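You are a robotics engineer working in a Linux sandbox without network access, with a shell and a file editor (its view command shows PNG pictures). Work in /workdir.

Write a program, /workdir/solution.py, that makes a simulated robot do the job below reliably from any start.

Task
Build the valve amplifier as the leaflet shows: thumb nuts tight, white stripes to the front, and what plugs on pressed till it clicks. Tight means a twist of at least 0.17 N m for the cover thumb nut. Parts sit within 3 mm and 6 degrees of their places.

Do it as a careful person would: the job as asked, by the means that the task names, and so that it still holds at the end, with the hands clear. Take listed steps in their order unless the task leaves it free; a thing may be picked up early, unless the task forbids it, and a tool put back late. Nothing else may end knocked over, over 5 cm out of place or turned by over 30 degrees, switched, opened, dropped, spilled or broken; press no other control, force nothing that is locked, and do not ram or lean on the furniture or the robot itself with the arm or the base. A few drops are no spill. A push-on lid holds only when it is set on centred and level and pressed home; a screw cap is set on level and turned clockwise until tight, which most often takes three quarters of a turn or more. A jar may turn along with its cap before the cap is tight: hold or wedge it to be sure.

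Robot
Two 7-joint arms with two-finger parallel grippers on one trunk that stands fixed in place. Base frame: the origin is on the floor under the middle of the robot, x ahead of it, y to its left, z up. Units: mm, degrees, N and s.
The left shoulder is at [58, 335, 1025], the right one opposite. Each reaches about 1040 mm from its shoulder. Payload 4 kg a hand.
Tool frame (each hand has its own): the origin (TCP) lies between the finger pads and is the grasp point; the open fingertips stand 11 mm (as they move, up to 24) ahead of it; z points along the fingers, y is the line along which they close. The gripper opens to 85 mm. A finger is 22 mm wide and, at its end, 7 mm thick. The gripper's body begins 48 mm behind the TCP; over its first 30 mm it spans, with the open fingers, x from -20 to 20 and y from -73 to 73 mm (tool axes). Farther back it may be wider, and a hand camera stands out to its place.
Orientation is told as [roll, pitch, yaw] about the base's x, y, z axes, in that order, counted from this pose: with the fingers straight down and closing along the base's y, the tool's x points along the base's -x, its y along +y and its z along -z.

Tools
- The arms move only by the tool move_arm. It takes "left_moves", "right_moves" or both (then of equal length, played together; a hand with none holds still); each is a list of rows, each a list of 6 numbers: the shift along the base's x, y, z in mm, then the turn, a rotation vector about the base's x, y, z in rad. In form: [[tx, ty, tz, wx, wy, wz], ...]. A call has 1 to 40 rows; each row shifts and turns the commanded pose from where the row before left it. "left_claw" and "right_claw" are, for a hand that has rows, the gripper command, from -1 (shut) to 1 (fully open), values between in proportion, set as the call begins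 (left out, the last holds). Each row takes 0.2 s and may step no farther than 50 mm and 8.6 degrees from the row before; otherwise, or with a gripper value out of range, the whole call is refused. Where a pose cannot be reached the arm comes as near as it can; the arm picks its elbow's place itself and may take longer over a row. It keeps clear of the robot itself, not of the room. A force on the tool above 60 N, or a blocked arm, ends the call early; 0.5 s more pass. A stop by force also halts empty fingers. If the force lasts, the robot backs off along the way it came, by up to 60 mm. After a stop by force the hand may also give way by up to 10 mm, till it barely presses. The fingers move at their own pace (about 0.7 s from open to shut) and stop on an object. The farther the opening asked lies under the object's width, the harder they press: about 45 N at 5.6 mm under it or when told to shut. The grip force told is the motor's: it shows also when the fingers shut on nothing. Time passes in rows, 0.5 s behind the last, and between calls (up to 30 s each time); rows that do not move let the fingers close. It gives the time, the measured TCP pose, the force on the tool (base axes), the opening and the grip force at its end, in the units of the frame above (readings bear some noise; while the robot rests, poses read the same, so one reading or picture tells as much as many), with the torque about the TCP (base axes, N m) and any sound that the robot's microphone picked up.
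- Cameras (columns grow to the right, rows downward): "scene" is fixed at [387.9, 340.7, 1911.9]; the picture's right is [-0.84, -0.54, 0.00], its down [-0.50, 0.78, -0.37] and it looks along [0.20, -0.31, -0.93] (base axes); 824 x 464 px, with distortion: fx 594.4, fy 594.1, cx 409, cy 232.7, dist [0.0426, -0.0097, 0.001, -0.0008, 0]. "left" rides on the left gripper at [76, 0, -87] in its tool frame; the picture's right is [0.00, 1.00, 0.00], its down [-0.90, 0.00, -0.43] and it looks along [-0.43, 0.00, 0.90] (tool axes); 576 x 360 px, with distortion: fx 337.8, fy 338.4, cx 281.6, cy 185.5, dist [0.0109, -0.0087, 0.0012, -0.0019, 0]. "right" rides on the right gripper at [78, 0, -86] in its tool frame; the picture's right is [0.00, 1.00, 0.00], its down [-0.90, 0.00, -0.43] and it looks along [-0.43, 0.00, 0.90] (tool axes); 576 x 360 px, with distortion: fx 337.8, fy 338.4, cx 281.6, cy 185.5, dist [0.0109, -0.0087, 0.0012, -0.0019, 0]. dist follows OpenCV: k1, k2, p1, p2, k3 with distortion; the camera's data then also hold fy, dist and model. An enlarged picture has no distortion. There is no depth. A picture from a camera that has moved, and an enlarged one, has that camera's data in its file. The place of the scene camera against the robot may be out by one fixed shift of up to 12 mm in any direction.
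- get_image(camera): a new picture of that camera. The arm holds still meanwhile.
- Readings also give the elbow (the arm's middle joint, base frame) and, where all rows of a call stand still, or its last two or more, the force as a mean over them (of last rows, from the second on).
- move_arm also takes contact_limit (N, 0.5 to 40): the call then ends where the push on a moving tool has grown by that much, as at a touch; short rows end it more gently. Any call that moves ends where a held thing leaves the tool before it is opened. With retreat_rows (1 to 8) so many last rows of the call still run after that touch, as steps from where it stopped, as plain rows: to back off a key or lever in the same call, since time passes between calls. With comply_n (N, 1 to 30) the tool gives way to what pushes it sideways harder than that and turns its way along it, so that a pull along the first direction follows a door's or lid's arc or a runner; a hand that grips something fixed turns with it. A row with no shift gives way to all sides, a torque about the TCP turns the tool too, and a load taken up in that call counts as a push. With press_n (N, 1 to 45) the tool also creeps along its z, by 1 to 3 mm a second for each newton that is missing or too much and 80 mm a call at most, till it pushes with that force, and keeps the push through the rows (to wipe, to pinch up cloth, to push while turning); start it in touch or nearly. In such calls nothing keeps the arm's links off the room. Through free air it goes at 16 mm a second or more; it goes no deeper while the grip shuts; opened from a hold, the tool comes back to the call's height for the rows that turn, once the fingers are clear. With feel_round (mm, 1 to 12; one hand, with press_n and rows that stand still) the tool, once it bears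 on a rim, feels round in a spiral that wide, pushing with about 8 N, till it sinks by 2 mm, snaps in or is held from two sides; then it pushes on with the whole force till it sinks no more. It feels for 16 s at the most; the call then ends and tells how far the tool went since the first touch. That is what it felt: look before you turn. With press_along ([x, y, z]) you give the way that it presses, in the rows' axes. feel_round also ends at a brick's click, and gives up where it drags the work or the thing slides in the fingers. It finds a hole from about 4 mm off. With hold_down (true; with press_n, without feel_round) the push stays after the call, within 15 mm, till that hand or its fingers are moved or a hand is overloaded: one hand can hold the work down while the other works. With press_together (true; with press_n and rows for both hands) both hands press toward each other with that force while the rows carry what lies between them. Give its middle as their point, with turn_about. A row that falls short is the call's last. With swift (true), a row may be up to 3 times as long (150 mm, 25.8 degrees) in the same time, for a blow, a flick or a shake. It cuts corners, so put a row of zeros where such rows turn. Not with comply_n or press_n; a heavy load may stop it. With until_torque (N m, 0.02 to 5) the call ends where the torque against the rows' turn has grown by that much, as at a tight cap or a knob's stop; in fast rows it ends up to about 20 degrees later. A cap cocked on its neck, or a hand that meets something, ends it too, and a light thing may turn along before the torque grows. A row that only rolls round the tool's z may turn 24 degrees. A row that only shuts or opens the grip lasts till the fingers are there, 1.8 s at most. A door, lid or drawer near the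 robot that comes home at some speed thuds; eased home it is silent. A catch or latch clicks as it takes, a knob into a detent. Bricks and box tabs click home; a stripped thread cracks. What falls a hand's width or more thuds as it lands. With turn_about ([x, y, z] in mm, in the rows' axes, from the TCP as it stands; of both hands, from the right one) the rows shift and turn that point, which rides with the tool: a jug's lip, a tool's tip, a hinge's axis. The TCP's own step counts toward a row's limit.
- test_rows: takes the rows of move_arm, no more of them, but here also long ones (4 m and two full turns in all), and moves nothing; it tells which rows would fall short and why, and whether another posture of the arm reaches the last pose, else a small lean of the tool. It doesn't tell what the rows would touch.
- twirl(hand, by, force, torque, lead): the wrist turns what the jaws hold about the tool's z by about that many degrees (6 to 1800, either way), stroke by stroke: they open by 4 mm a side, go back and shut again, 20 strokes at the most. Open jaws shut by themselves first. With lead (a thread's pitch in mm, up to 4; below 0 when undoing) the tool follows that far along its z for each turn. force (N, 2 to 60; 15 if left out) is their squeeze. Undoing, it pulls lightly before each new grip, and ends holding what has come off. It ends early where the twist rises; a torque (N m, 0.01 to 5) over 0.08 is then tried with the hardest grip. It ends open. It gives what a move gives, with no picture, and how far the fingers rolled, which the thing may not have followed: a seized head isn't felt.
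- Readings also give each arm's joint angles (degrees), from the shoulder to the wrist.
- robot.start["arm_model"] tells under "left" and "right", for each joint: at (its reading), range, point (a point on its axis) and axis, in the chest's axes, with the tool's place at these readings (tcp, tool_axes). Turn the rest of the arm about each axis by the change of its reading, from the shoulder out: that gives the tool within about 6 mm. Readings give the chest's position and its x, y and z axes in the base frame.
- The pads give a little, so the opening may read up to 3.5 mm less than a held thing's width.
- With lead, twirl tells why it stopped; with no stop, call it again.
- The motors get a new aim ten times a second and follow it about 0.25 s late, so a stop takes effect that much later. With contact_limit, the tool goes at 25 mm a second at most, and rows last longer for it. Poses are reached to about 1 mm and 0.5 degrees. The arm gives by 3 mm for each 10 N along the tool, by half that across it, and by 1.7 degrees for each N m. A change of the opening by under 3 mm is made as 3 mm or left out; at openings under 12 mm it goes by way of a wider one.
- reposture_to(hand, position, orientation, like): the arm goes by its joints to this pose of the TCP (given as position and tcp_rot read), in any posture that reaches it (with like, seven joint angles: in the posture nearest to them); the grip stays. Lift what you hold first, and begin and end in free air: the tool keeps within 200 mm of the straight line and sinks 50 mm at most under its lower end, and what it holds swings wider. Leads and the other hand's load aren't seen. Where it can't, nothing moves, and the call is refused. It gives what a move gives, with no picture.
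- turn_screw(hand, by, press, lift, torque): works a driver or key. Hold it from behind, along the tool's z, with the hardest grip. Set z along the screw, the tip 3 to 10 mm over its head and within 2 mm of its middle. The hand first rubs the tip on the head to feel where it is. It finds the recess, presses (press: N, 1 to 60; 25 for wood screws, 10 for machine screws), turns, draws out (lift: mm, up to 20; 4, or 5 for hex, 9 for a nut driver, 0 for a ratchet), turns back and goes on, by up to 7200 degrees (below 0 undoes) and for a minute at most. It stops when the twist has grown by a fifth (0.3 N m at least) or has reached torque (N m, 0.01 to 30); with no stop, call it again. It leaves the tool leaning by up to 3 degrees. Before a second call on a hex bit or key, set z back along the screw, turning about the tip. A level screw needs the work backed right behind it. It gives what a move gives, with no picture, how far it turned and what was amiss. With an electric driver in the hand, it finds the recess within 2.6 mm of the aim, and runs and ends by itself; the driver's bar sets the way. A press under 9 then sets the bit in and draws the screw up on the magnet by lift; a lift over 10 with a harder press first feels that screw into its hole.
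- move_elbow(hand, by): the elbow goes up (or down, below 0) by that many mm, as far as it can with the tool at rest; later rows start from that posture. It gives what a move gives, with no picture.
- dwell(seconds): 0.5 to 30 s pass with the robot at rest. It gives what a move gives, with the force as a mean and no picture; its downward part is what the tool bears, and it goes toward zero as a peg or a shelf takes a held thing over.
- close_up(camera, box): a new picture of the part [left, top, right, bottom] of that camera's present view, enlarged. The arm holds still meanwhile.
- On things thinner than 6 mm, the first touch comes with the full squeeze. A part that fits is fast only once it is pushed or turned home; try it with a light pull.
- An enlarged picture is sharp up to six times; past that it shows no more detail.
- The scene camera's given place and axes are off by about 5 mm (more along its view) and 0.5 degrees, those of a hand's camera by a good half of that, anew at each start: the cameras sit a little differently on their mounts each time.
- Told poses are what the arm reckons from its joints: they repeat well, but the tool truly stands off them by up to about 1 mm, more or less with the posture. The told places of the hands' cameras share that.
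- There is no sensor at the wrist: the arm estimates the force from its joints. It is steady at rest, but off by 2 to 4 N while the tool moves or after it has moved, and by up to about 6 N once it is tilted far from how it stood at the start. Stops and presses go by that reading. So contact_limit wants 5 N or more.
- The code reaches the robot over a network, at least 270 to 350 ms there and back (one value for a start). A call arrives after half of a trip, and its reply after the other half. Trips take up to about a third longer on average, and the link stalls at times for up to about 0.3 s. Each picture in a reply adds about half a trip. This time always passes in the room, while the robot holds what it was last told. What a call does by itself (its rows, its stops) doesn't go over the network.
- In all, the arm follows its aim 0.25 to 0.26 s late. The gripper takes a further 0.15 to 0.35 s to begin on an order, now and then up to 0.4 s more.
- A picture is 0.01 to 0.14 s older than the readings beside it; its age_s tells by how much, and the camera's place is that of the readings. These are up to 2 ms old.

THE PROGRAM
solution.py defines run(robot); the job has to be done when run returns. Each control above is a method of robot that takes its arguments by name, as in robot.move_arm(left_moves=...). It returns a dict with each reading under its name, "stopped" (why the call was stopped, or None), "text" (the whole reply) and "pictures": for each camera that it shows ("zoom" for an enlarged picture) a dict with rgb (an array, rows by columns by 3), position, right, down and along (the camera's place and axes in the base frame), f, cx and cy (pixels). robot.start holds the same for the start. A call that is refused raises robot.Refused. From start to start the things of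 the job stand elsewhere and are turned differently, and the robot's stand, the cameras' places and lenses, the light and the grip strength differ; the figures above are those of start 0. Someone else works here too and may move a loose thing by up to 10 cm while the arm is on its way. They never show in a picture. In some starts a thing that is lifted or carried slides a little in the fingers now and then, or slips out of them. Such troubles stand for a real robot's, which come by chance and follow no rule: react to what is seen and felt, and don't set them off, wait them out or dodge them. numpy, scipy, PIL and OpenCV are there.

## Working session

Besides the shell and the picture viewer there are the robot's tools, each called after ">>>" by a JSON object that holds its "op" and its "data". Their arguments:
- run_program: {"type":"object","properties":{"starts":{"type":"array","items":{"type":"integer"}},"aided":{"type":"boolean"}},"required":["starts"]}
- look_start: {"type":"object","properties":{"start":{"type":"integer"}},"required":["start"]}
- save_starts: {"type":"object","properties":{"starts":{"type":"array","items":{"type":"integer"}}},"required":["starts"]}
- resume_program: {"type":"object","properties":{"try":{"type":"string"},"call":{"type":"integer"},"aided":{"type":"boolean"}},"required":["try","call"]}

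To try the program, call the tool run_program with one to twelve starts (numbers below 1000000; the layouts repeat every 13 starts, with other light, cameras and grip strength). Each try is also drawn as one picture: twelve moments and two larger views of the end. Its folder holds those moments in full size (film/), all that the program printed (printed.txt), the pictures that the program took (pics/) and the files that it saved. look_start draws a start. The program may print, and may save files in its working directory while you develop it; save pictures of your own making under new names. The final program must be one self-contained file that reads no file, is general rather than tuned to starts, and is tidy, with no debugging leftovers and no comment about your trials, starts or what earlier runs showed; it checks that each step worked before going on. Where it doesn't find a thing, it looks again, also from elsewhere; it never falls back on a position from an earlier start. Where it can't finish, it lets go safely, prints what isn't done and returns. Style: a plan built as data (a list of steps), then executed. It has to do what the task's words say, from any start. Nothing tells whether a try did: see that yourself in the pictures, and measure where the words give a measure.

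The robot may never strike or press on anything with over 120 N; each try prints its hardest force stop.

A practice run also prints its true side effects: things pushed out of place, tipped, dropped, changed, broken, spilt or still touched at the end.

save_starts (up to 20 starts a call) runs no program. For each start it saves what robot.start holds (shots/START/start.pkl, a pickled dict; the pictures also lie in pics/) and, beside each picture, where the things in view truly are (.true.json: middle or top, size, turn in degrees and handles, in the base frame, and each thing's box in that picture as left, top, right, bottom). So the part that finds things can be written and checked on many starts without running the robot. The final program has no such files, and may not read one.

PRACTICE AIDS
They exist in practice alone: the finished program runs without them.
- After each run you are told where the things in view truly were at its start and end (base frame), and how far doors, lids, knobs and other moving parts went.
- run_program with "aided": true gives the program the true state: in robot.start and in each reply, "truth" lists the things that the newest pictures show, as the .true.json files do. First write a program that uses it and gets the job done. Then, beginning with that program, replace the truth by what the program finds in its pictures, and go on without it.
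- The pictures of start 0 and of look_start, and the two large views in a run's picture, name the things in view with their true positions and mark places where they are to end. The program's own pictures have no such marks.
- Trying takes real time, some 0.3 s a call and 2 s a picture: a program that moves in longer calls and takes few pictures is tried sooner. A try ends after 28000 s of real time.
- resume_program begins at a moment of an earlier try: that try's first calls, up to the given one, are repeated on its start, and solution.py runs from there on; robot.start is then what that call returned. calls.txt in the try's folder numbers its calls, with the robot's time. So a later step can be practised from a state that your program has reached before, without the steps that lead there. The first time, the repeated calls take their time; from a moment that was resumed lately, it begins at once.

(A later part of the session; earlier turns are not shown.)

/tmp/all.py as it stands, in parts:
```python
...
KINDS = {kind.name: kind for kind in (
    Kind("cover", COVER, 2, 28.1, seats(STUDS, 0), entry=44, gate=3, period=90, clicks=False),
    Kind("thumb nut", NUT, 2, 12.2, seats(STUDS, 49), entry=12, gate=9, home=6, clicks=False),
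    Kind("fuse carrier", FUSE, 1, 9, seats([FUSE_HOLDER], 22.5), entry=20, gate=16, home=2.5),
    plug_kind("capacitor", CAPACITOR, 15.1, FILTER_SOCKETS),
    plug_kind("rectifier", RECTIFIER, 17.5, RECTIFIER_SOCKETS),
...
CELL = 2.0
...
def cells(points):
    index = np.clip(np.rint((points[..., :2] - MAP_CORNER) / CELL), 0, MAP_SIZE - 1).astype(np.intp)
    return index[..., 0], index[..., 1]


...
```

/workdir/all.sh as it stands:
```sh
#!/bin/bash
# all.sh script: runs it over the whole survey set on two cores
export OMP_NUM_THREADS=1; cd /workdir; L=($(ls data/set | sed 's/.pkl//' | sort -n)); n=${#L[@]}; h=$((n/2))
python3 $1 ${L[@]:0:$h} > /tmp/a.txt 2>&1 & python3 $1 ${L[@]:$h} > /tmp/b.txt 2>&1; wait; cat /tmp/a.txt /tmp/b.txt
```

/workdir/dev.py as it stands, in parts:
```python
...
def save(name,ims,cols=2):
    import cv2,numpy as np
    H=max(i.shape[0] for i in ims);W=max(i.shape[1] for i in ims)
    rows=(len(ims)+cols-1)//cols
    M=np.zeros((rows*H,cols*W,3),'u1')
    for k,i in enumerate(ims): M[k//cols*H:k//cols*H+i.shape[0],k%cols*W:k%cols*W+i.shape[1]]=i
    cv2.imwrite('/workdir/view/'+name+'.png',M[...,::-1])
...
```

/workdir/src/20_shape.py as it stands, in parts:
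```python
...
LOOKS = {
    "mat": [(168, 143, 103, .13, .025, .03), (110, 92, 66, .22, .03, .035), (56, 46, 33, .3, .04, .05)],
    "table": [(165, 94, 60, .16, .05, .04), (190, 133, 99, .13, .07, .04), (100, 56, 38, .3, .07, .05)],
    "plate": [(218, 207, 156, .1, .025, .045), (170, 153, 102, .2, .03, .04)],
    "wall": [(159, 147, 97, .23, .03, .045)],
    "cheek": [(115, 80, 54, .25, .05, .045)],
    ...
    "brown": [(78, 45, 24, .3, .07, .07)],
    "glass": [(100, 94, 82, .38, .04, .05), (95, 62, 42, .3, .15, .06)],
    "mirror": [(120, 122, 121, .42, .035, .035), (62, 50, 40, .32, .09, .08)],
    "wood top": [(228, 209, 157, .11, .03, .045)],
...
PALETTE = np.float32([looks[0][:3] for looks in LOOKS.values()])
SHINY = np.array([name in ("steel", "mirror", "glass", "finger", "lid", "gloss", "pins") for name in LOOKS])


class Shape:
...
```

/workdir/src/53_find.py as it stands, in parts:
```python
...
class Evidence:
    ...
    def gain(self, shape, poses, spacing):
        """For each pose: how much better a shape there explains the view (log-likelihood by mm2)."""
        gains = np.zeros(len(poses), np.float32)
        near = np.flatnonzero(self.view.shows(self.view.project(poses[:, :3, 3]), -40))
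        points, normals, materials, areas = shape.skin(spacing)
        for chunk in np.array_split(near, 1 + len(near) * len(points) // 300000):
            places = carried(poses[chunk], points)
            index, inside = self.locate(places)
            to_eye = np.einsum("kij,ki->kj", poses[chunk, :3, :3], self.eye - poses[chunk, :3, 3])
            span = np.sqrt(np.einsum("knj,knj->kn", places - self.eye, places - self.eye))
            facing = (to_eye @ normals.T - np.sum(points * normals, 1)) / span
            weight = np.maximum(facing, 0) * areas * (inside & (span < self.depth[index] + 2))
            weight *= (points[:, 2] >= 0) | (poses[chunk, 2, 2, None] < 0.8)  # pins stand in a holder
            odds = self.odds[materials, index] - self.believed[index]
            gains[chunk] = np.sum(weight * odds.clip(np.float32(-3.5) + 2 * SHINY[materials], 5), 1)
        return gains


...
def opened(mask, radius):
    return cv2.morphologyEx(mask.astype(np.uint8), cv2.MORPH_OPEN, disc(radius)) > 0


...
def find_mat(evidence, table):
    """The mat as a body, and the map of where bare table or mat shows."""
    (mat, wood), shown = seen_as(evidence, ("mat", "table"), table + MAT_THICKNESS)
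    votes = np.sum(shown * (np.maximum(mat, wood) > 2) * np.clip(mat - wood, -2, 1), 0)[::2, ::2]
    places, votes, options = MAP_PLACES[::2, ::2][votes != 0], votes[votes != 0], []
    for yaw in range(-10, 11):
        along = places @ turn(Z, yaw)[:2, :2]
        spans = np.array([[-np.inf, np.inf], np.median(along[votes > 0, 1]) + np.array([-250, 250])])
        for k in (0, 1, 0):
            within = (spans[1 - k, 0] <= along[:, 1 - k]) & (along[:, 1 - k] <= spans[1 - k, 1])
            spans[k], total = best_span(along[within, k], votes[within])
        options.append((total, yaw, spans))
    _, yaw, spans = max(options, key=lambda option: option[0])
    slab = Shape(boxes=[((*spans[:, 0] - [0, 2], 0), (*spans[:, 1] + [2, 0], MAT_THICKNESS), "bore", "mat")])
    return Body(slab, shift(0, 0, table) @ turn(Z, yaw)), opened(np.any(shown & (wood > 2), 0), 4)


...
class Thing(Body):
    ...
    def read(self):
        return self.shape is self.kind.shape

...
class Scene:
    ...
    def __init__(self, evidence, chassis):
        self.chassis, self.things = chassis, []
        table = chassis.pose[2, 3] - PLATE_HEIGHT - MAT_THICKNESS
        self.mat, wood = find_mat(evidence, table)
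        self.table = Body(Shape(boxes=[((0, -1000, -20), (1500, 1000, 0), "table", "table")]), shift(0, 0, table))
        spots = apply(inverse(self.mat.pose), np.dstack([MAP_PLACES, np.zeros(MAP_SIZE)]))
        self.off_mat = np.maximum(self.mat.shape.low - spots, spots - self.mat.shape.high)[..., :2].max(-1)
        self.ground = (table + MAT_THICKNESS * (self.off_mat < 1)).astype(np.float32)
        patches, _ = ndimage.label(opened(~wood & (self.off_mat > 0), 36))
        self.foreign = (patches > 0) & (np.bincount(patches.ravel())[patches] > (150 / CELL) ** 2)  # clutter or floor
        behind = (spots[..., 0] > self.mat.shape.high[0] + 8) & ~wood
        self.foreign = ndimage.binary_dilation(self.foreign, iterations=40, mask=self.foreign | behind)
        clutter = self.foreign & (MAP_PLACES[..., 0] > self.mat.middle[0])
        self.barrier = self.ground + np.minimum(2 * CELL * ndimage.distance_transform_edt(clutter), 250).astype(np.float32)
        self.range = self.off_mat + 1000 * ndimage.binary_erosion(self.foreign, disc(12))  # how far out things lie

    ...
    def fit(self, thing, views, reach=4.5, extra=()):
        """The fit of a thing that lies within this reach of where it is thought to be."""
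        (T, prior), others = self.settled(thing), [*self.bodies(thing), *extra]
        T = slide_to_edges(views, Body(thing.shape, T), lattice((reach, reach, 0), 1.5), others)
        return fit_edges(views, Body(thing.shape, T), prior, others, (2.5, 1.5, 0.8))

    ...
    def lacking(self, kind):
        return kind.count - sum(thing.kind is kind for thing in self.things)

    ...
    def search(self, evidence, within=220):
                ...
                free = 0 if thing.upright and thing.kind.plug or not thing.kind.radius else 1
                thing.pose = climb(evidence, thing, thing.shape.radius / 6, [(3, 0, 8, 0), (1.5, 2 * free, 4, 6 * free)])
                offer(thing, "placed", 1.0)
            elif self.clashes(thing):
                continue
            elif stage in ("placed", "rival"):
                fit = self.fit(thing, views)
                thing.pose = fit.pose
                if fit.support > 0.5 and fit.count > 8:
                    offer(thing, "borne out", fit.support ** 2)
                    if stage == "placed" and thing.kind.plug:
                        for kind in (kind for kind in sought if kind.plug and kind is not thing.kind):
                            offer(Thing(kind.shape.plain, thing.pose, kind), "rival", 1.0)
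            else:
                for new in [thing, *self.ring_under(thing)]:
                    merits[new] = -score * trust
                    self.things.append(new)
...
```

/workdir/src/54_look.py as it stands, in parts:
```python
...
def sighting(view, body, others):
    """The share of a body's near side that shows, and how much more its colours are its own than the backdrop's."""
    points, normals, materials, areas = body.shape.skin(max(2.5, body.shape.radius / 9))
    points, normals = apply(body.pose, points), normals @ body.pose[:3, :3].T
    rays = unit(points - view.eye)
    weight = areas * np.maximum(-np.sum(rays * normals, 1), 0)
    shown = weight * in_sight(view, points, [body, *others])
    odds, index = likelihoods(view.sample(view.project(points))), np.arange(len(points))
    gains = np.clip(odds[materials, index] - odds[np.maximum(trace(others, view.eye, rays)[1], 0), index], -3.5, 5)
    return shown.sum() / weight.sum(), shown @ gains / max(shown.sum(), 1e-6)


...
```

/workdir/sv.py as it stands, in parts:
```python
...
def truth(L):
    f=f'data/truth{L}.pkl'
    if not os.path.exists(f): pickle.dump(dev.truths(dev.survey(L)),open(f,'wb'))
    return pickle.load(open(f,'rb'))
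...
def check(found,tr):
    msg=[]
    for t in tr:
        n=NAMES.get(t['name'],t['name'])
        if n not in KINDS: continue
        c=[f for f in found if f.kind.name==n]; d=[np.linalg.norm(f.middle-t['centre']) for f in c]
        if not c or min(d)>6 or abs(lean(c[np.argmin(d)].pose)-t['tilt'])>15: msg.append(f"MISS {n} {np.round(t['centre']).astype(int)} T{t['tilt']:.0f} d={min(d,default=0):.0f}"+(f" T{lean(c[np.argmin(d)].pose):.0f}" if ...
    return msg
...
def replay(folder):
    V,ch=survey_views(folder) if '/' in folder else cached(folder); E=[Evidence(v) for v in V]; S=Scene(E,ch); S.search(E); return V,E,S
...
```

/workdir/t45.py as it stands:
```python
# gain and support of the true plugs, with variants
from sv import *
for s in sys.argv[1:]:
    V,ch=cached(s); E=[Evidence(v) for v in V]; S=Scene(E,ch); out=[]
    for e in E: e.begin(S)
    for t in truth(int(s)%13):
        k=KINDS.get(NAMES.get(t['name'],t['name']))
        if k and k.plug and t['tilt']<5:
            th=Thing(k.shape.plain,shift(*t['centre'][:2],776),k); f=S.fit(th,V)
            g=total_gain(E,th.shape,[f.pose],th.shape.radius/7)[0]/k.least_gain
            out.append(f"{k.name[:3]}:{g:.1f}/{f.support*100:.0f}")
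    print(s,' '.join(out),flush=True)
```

```bash
cd /workdir; python3 - <<'EOF'
def sub(f,a,b,n=1):
    s=open(f).read(); assert s.count(a)>=1,(f,a); open(f,'w').write(s.replace(a,b) if n==0 else s.replace(a,b,n))
sub('src/20_shape.py','''(95, 62, 42, .3, .15, .06)],''','''(95, 62, 42, .3, .15, .06), (45, 37, 24, .2, .05, .07)],''')
sub('src/20_shape.py','''(62, 50, 40, .32, .09, .08)],''','''(62, 50, 40, .32, .09, .08), (195, 190, 170, .1, .03, .04)],''')
sub('src/20_shape.py','''for name in LOOKS])
''','''for name in LOOKS])
DOUBT = np.float32([0.4 if name == "glass" else 3.5 - 2 * shiny for name, shiny in zip(LOOKS, SHINY)])  # from one pixel
''')
sub('src/53_find.py','odds.clip(np.float32(-3.5) + 2 * SHINY[materials], 5)','odds.clip(-DOUBT[materials], 5)')
sub('src/54_look.py','index], -3.5, 5)','index], -DOUBT[materials], 5)')
sub('src/53_find.py','opened(np.any(shown & (wood > 2), 0), 4)','opened(np.any(shown & (wood > np.maximum(mat, 2)), 0), 4)')
sub('src/53_find.py','''                if fit.support > 0.5 and fit.count > 8:''','''                among_clutter = self.leeway[cells(thing.middle)] < 40
                if fit.support > (0.7 if among_clutter else 0.5) and fit.count > 8:''')
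sub('src/53_find.py','''        self.barrier = self.ground +''','''        self.leeway = np.where(self.off_mat > 0, CELL * ndimage.distance_transform_edt(~clutter), np.inf)
        self.barrier = self.ground +''')
EOF
./all.sh t45.py | grep -E "^(146|131|143|116|132|1) "; cat > t46.py <<'EOF'
from sv import *
for s in sys.argv[1:]:
    t0=time.time(); V,E,S=replay(s)
    print(s,'L',int(s)%13,round(time.time()-t0),check(S.things,truth(int(s)%13)),[(k.name,S.lacking(k)) for k in KINDS.values() if S.lacking(k)],flush=True)
    cv2.imwrite(f'/tmp/map{s}.png',np.dstack([S.foreign*255,(S.off_mat<0)*200,(S.range<220)*120]).astype('u1')[::-2,::-2])
EOF
time ./all.sh t46.py; python3 -c "
import cv2,glob,dev
dev.save('a',[cv2.putText(cv2.imread(f)[...,::-1].copy(),f[8:-4],(5,190),0,.6,(255,255,255),1) for f in sorted(glob.glob('/tmp/map*.png'))],5)"
```

```text
1 rec:4.5/90 pow:3.2/85 pow:3.4/82 pow:4.4/86 pow:3.9/83 dri:6.7/87 dri:5.6/87 cap:12.5/89 cap:7.9/90
116 rec:2.1/82 pow:3.1/79 pow:2.1/81 pow:3.4/80 dri:5.0/83 dri:5.6/71 cap:8.5/79
131 rec:2.2/90 pow:2.7/82 pow:2.8/84 pow:3.3/86 pow:3.2/91 dri:5.5/83 dri:4.5/88 cap:10.2/88 cap:6.5/82
132 rec:4.7/72 pow:3.4/73 pow:3.5/74 pow:4.5/74 pow:3.7/70 dri:7.1/79 dri:5.0/76 cap:7.5/70
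143 rec:2.2/85 pow:3.1/84 pow:2.8/94 pow:5.1/71 pow:4.2/79 dri:6.4/85 dri:4.9/83 cap:11.3/71 cap:6.1/77
146 rec:1.7/82 pow:2.5/85 pow:2.1/76 pow:2.4/88 pow:2.6/87 dri:4.4/84 dri:4.0/87 cap:6.5/80
1 L 1 24 [] []
4 L 4 41 [] []
14 L 1 27 [] []
104 L 0 18 [] []
105 L 1 18 [] []
106 L 2 27 [] []
107 L 3 17 [] []
108 L 4 21 [] []
109 L 5 24 [] []
110 L 6 24 [] []
111 L 7 22 [] []
112 L 8 20 [] []
113 L 9 20 [] []
114 L 10 20 [] []
115 L 11 14 [] []
116 L 12 20 [] [('ring', 1)]
130 L 0 55 [] []
131 L 1 29 [] []
132 L 2 39 [] []
133 L 3 28 [] []
143 L 0 75 ['MISS cover [ 790 -295  785] T0 d=8 T0', 'MISS cover [ 750 -380  785] T0 d=95 T0', 'MISS fuse carrier [ 815 -387  770] T90 d=0', 'MISS knob [ 612 -262  770] T0 d=4 T90'] [('cover', 1), ('fuse carrier', 1), ('fuse stand', 1)]
144 L 1 20 [] []
145 L 2 57 ['MISS cover [ 790 -340  785] T0 d=195 T0'] [('cover', 1)]
146 L 3 19 [] []
147 L 4 39 [] []
148 L 5 24 [] []
149 L 6 26 [] []
real	7m46.285s
user	12m45.776s
sys	0m0.369s
```

View /workdir/view/a.png

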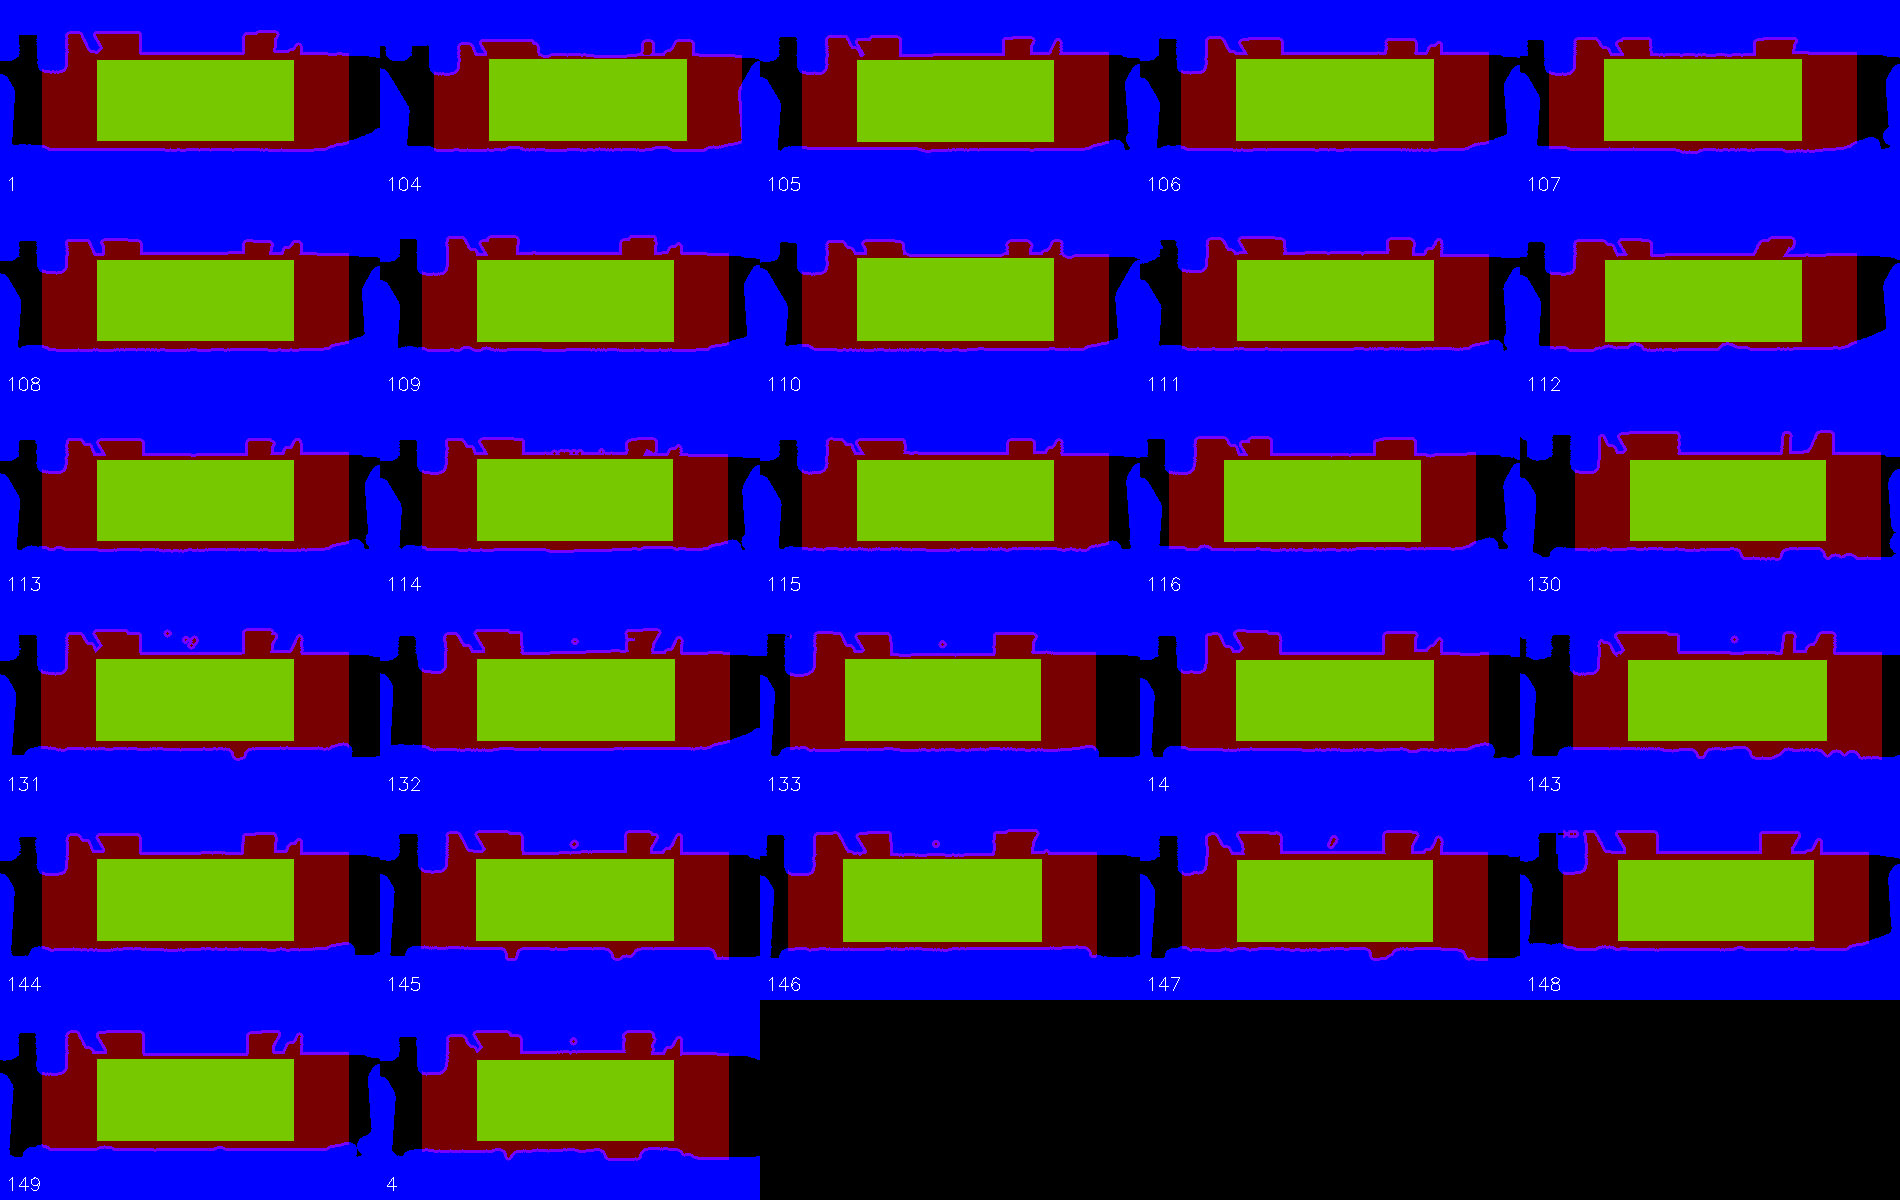

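```bash
cd /workdir; wc -l src/*; cat src/62_job.py
```

```text
    98 src/10_geom.py
   231 src/20_shape.py
   156 src/30_parts.py
   190 src/40_view.py
   104 src/50_arm.py
    71 src/52_room.py
   371 src/53_find.py
   136 src/54_look.py
   223 src/55_hand.py
   269 src/57_plan.py
   174 src/60_work.py
   350 src/62_job.py
    63 src/90_dev.py
  2436 total


# ---------------------------------------------------------------------------
# The job
# ---------------------------------------------------------------------------

TIGHT = 0.27  # N m: the least twist that a thumb nut has to stand, with a reserve over what is asked


class Job(Workplace):
    def choose(self, kind, seat):
        """The next move toward getting a thing of this kind onto the seat."""
        best = NO_MOVE
        things = sorted(self.loose(kind), key=lambda thing: (distance(thing.pose, seat.pose) > 25, not thing.upright,
                                                            not thing.read, distance(thing.pose, seat.pose)))
        things = things[:1] if things and distance(things[0].pose, seat.pose) <= 25 else things
        for thing in things:
            best = min(best, self.planner.next_move(thing, seat), key=lambda move: move.cost)
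            if best.cost < 16:
                return best
        if best.cost == np.inf or best.margin < 3:
            for thing in things if best is NO_MOVE else [best.thing]:
                clearing = self.planner.clearing_move(thing)
                if clearing.cost < np.inf:
                    return clearing
        if best.cost == np.inf:
            raise Trouble(f"no {kind.name} can be gripped" if things else f"no {kind.name} was found")
        return best

    def room(self, thing, tool, width):
        return margins(tool[None], np.array([width]), self.terrain(thing))[0]

    def approach(self, kind, seat):
        """Plans a move and brings the hand over its thing, till a look from there bears the plan out."""
        studied = None
        for _ in range(7):
            if not self.loose(kind):
                self.hunt(kind)
            move = self.choose(kind, seat)
            thing, hand, before = move.thing, move.hand, move.thing.pose
            informed = thing.read or move.place is not seat
            log('plan', thing.kind.name, thing.middle, round(lean(thing.pose)), hand.name, round(move.cost, 1), 'margin', move.margin, 'w', move.width, 'tilts', 180 - round(lean(thing.pose @ move.grasp)), 180 - round(lean(move.goal @ move.grasp)), 'to', move.goal[:3, 3], round(lean(move.goal)), move.place is seat)  #DEV
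            if not thing.read and (move.place is seat if thing.kind.plug else not thing.upright):
                self.study(studied := thing)
                continue
            opening = opening_for(move.width, move.margin)
            tool = thing.pose @ move.grasp
            self.use(hand)
            self.go(hand, raised(tool, max(30, self.terrain().headroom([tool], gripper_points(opening))[0])), opening)
            view = hand.picture(around(thing.middle, thing.shape.radius + 35))
            seen = shows_well(view, thing, self.scene.bodies(thing), 0.45)
            if seen and thing not in review(self.scene, [view], thing):
                hand.mishaps.append(hand.aim)
                self.miss(thing)
                continue
            if seen and thing.kind.shape is KNOB and thing.upright:
                seen = read_stripe(view, thing, self.scene.bodies(thing))
            if not seen and thing is not studied:
                self.study(studied := thing)
            elif informed and angle_between(before, thing.pose) < 8:
                if self.room(thing, thing.pose @ move.grasp, move.width) >= min(move.margin, 5):
                    return move
        raise Trouble(f"the {kind.name} could not be made out")

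    def pick(self, move):
        """Comes down around the thing, grips it and lifts it."""
        thing, hand = move.thing, move.hand
        tool = thing.pose @ move.grasp
        hand.move(raised(tool, hand.aim[2, 3] - tool[2, 3]))
        hand.move(tool, step=10, contact_limit=9)
        if hand.off(tool, 3.5):
            raise Trouble(f"the fingers met something on the way down to a {thing.kind.name}")
        view = hand.picture(around(thing.middle, thing.shape.radius + 8))
        others = self.scene.bodies(thing)
        fit = fit_edges([view], thing, belief((1.5, 1.5, 0.7), (1, 1, 2)), others, (2.5, 1.5, 0.8), 1.5)
        log('at grasp', round(fit.support, 2), fit.count, round(sighting(view, thing, others)[1], 1), motion(thing.pose, fit.pose, thing.middle) * [1, 1, 1, 57, 57, 57], 'hand off', apply(inverse(fit.pose @ move.grasp), hand.aim[:3, 3]))  #DEV
        share, likeness = sighting(view, thing, others)
        if share > 0.3 and fit.support < (0.3 if likeness > -0.5 else 0.6):
            raise Trouble(f"the {thing.kind.name} is no longer between the fingers")
        thing.pose = fit.pose if fit.support > 0.45 else thing.pose
        if distance(hand.aim, thing.pose @ move.grasp) > 1.3:
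            hand.move(pose(hand.aim[:3, :3], (thing.pose @ move.grasp)[:3, 3]), contact_limit=9)
        hand.grip(0)
        load = Load(hand, thing, squared(thing.kind, inverse(thing.pose) @ hand.aim), move.width)
        if not load.gripped:
            raise Trouble(f"the fingers did not close on the {thing.kind.name}")
        start = hand.aim
        for height in (22, 44):  # what has clicked into a socket takes a pull
            if hand.move(raised(start, height), step=11)["stopped"]:
                break
            if hand.pose[2, 3] > start[2, 3] + 12:
                self.scene.things.remove(thing)
                self.load = load
                return
        else:
            hand.move(start, step=11, contact_limit=30)
        raise Trouble(f"the {thing.kind.name} did not come up")

    def line_up(self, place, goal):
        """Looks at the held thing and its place, and moves it to just over it. Gives how far it was off."""
        load, hand, thing = self.load, self.load.hand, self.load.thing
        thing.pose = hand.aim @ inverse(load.grasp)
        view = hand.picture(np.vstack([around(thing.middle, thing.shape.radius), around(goal[:3, 3], 62)]))
        thing.pose = hand.aim @ inverse(load.grasp)
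        if not load.gripped:
            raise Trouble(f"the {thing.kind.name} has slipped")
        if place.holder is self.scene.chassis:
            self.confirm_chassis(view, thing)
        elif place.holder:
            fit = self.scene.fit(place.holder, [view], extra=[thing])
            log('holder', round(fit.support, 2), fit.count, fit.pose[:3, 3] - place.holder.pose[:3, 3])  #DEV
            if fit.support > 0.45 and fit.count > 10:
                place.holder.pose = pose(place.holder.pose[:3, :3], fit.pose[:3, 3])
        fit = fit_held(view, thing, self.scene.bodies())
        if fit.support < 0.3:
            raise Trouble(f"the {thing.kind.name} is not between the fingers as it was")
        thing.pose = fit.pose
        if thing.kind.shape is KNOB and thing.upright:
            read_stripe(view, thing, self.scene.bodies())
        load.grasp, goal = inverse(thing.pose) @ hand.aim, place.now(goal)
        tool, height = goal @ load.grasp, place.entry + 4
        off = max(np.linalg.norm(apply(goal, z * Z)[:2] - apply(thing.pose, z * Z)[:2]) for z in (thing.shape.low[2], 20))
        log('line up', thing.pose[:3, 3] - goal[:3, 3], round(angle_between(thing.pose, goal), 1), round(off, 2))  #DEV
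        if not self.room(thing, raised(tool, place.home + 1), load.width):
            raise Trouble(f"the {thing.kind.name} sits badly between the fingers")
        level = raised(tool, max(hand.aim[2, 3] - tool[2, 3], height))
        if hand.move(level, raised(tool, height), step=10, contact_limit=9)["stopped"]:
            raise Trouble(f"the {thing.kind.name} met something on its way")
        return off

    def height(self, goal):
        """How high the held thing is over its goal."""
        return self.load.hand.pose[2, 3] - (goal @ self.load.grasp)[2, 3]

    def lower(self, place, goal):
        """Lowers the held thing till it touches, and tells whether it went into its place."""
        self.load.hand.move(raised(goal @ self.load.grasp, place.home - 4), step=2 + place.entry // 20, contact_limit=7)
        log('lowered', round(self.height(goal), 1))  #DEV
        return self.height(goal) < place.gate or not place.holder

    def put(self, place, planned):
        """Carries the held thing to its place and lets it in there. Gives its pose."""
        load, hand = self.load, self.load.hand
        tool = place.now(planned) @ load.grasp
        self.go(hand, raised(tool, max(place.entry + 15, self.terrain().headroom([tool], load.points)[0])))
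        for attempt in range(3):
            for look in range(3 if place.holder else 1):
                if self.line_up(place, planned) < 0.9 and look:
                    break
            goal = place.now(planned)
            if self.lower(place, goal):
                return goal
            if attempt:
                hand.push(9, feel_round=4)
                log('felt', round(self.height(goal), 1), (hand.pose - goal @ load.grasp)[:2, 3])  #DEV
                if self.height(goal) < place.entry - 3:
                    goal = shift(*(hand.pose - goal @ load.grasp)[:2, 3], 0) @ goal
                    if self.lower(place, goal):
                        return goal
            if not hand.rise(place.entry + 8 - (hand.aim - goal @ load.grasp)[2, 3]):
                break
        raise Trouble(f"the {load.thing.kind.name} did not go into its place")

    def let_go(self, goal):
        """Opens the fingers and draws the hand up. The thing stays at the goal."""
        hand, thing, width = self.load.hand, self.load.thing, self.load.width
        hand.ease_off()
        opening = opening_for(width, max(self.room(thing, hand.pose, width), 2))
        hand.grip(opening)
        self.load, thing.pose = None, goal
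        self.scene.things.append(thing)
        hand.rise(max(25, self.terrain().headroom([hand.aim], gripper_points(opening))[0]))

    def press(self):
        """Presses the held thing home, harder and harder till it clicks."""
        hand = self.load.hand
        for force in (28, 37, 45):
            if not self.link.clicked:
                hand.push(force)
        if not self.link.clicked:
            hand.move(raised(hand.aim, -6), step=2)

    def check(self, hand, thing, seat):
        """Whether a thing sits on its seat, stripe to the front."""
        for bearing in (None, 0, 35, -35):
            if bearing is not None:
                front = direction(heading(-self.scene.chassis.pose[:3, 1]) + bearing, 32)
                if not (hand := self.look_from(apply(thing.pose, 20 * Z), front, 260)):
                    continue
            view, others = hand.picture(around(thing.middle, thing.shape.radius + 35)), self.scene.bodies(thing)
            self.confirm_chassis(view)
            fit = fit_edges([view], thing, belief(1.5, (1.5, 1.5, 3)), others, (2.5, 1.5, 0.8), 1.5)
            T = find_stripe(view, thing.kind.shape, fit.pose, others) if thing.kind.striped else fit.pose
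            off = inverse(self.scene.chassis.pose @ seat) @ (fit.pose if T is None else T)
            twisted = abs(wrap(heading(off[:3, 0]), thing.kind.period)) * (thing.kind.period > 15)
            log('check', thing.kind.name, T is not None, round(fit.support, 2), fit.count, off[:3, 3], round(lean(off), 1), round(wrap(heading(off[:3, 0]), thing.kind.period), 1))  #DEV
            sits = fit.support > 0.35 and np.linalg.norm(off[:2, 3]) < 3 and lean(off) < 5 and twisted < 5
            if T is not None and fit.support > 0.35:
                return sits
        return sits and thing.kind.plug  # a plug's key has let it in only the right way round

    def mount(self, kind, seat):
        """Makes the next move toward having a thing of this kind on the seat. Tells whether it now sits there."""
        place = Place(self.scene.chassis.pose @ seat, self.scene.chassis, kind.entry, kind.gate, kind.home)
        if not (thing := self.scene.seated(seat)):
            move = self.approach(kind, place)
            self.pick(move)
            self.link.clicked = False
            thing, goal = move.thing, self.put(move.place, move.goal)
            if move.place is place and kind.clicks:
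                self.press()
            self.let_go(raised(goal, 0 if self.link.clicked else move.place.home))
            thing.mounted = move.place is place and self.link.clicked == kind.clicks
        thing.mounted = thing.mounted and self.check(self.hand_near(thing), thing, seat)
        if thing.kind.plug and not thing.mounted:
            thing.shape = thing.shape.plain
        return thing.mounted

    def hand_near(self, thing):
        """A hand whose camera is at a thing."""
        hand = min(self.hands, key=lambda hand: distance(hand.pose, thing.pose))
        return hand if hand.sees(thing.middle, 350) else self.look_from(thing.middle, direction(180, 15), 260) or hand

    def tighten(self, kind, seat):
        """Turns the thumb nut on this seat clockwise, stroke by stroke. Tells whether it is tight."""
        if not (nut := self.scene.seated(seat)):
            self.mount(kind, seat)
            return False
        hand, hold, first, sweep = self.planner.strokes(nut, self.scene.chassis.pose @ seat)
        log('strokes', hand.name, 180 - round(lean(hold)), first, sweep)  #DEV

        def tool(yaw, height):
            return shift(apply(self.scene.chassis.pose @ seat, height * Z)) @ turn(Z, yaw) @ hold

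        def arc(start, end, height):
            return [tool(yaw, height) for yaw in np.linspace(start, end, int(abs(end - start) / 22) + 2)[1:]]

        yaw = first - sweep / 2
        self.use(hand)
        self.go(hand, tool(yaw, 40), HALF_OPEN)
        self.confirm_chassis(hand.picture(around(nut.middle, 70)))
        hand.move(tool(yaw, 40))
        hand.move(tool(yaw, 1.5), step=10, contact_limit=9)
        for _ in range(32):
            hand.follow(arc(yaw, first, 1.5), swift=True)
            if hand.off(tool(first, 1.5), 3.5):
                raise Trouble("the hand did not get round a thumb nut")
            hand.grip(0)
            if hand.width < 18:
                nut.mounted = False
                raise Trouble("a thumb nut is not on its stud")
            yaw = first - sweep + 5
            if hand.follow(arc(first, yaw, 0.5), swift=True, until_torque=0.55)["stopped"]:
                yaw = yaw - 5 + (heading(hand.pose[:3, 1]) - heading(tool(yaw, 0)[:3, 1]) + 20) % 360 - 20
                hand.follow([tool(yaw, 0.5)] * 3)
            held = hand.reading("wrist_torque")[2]  # the joints' friction is in this, and stays when the fingers open
            hand.grip(HALF_OPEN)
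            left = max((nut.pose - self.scene.chassis.pose @ seat)[2, 3] - (first - yaw) / 360, 0)
            nut.pose = raised(self.scene.chassis.pose @ seat, left)
            log('stroke', round(first - yaw), round(left, 2), held, round(held - hand.reading("wrist_torque")[2], 2))  #DEV
            if held - hand.reading("wrist_torque")[2] > TIGHT and left < kind.home / 2:
                hand.rise(40)
                return True
        raise Trouble("a thumb nut did not get tight")

    def recover(self):
        """After a trouble: frees the hands, sets down what one still holds, and looks for what got lost."""
        load = self.load
        self.link.call("dwell", seconds=1.5)
        for hand in self.hands:
            hand.aim = hand.pose
            hand.mishaps.append(hand.aim)
            hand.ease_off()
            if hand.reading("grasp_force") > 8 and not (load and load.hand is hand):
                hand.grip(max(hand.width + 14, HALF_OPEN))
        if not load:
            return
        hand, thing = load.hand, load.thing
        load.troubles += 1
        thing.shape = thing.shape.plain
        if load.gripped and load.troubles < 3 and (way := self.planner.way_down(hand, thing, load.grasp, load.width)):
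            return self.let_go(self.put(*way))
        thing.pose = hand.pose @ inverse(load.grasp)
        if hand.width > 2.5:
            if load.troubles < 6 and (spots := self.planner.roomy_spots(thing.shape.radius, self.terrain())):
                over = shift(spots[load.troubles // 4 % len(spots)] - thing.middle) @ hand.pose
                self.go(hand, raised(over, self.terrain().headroom([over], load.points)[0]))
            hand.move(raised(hand.aim, -200), step=5, contact_limit=7)
            thing.pose = hand.pose @ inverse(load.grasp)
        hand.grip(min(max(hand.width, load.width) + 12, 85))
        self.load = None
        hand.rise(60)
        self.hunt(thing.kind, np.r_[thing.middle[:2], self.scene.floor(thing.middle[None]) + 10])

    def attempt(self, action, *arguments):
        """What the action gives, or None after a trouble."""
        try:
            if self.troubled:
                self.recover()
            self.troubled = False
            return action(self, *arguments)
        except (Trouble, ValueError) as trouble:
            log(traceback.format_exc() if isinstance(trouble, ValueError) else '')  #DEV
            print(f"  {trouble}")
            self.troubled = True

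    def carry_out(self, step):
        """Tries a step till it is done, and tells whether it is."""
        for hand in self.hands:
            hand.mishaps.clear()
        return any(self.attempt(step.action, *step.arguments) for _ in range(step.tries))

    def withdraw(self):
        """Takes both hands clear of the work."""
        for hand in sorted(self.hands, key=lambda hand: hand.parked):
            self.park(hand)
        return True


@dataclass
class Step:
    name: str
    action: object  # a method of the job that tells whether the step is done
    arguments: tuple = ()
    tries: int = 14


def make_plan():
    """The steps of the leaflet, in its order."""
    plan = [Step("find the chassis and the parts", Job.survey, tries=3)]
    for kind in KINDS.values():
        for number, seat in enumerate(kind.seats, 1):
            plan.append(Step(f"put on {kind.name} {number}", Job.mount, (kind, seat)))
            if kind.shape is NUT:
                plan.append(Step(f"tighten {kind.name} {number}", Job.tighten, (kind, seat), tries=6))
    return plan


def run(robot):
    job, plan = Job(robot), make_plan()
    plan = begin(job, plan)  #DEV
    for number, step in enumerate(plan):
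        if not job.carry_out(step):
            print("FAILED", step.name); continue  #DEV
            print("not done:", ", ".join(left.name for left in plan[number:]))
            break
        print("done:", step.name)
        checkpoint(job, plan[number + 1:])  #DEV
    if not job.carry_out(Step("take the hands clear", Job.withdraw, tries=8)):
        print("not done: take the hands clear")
```

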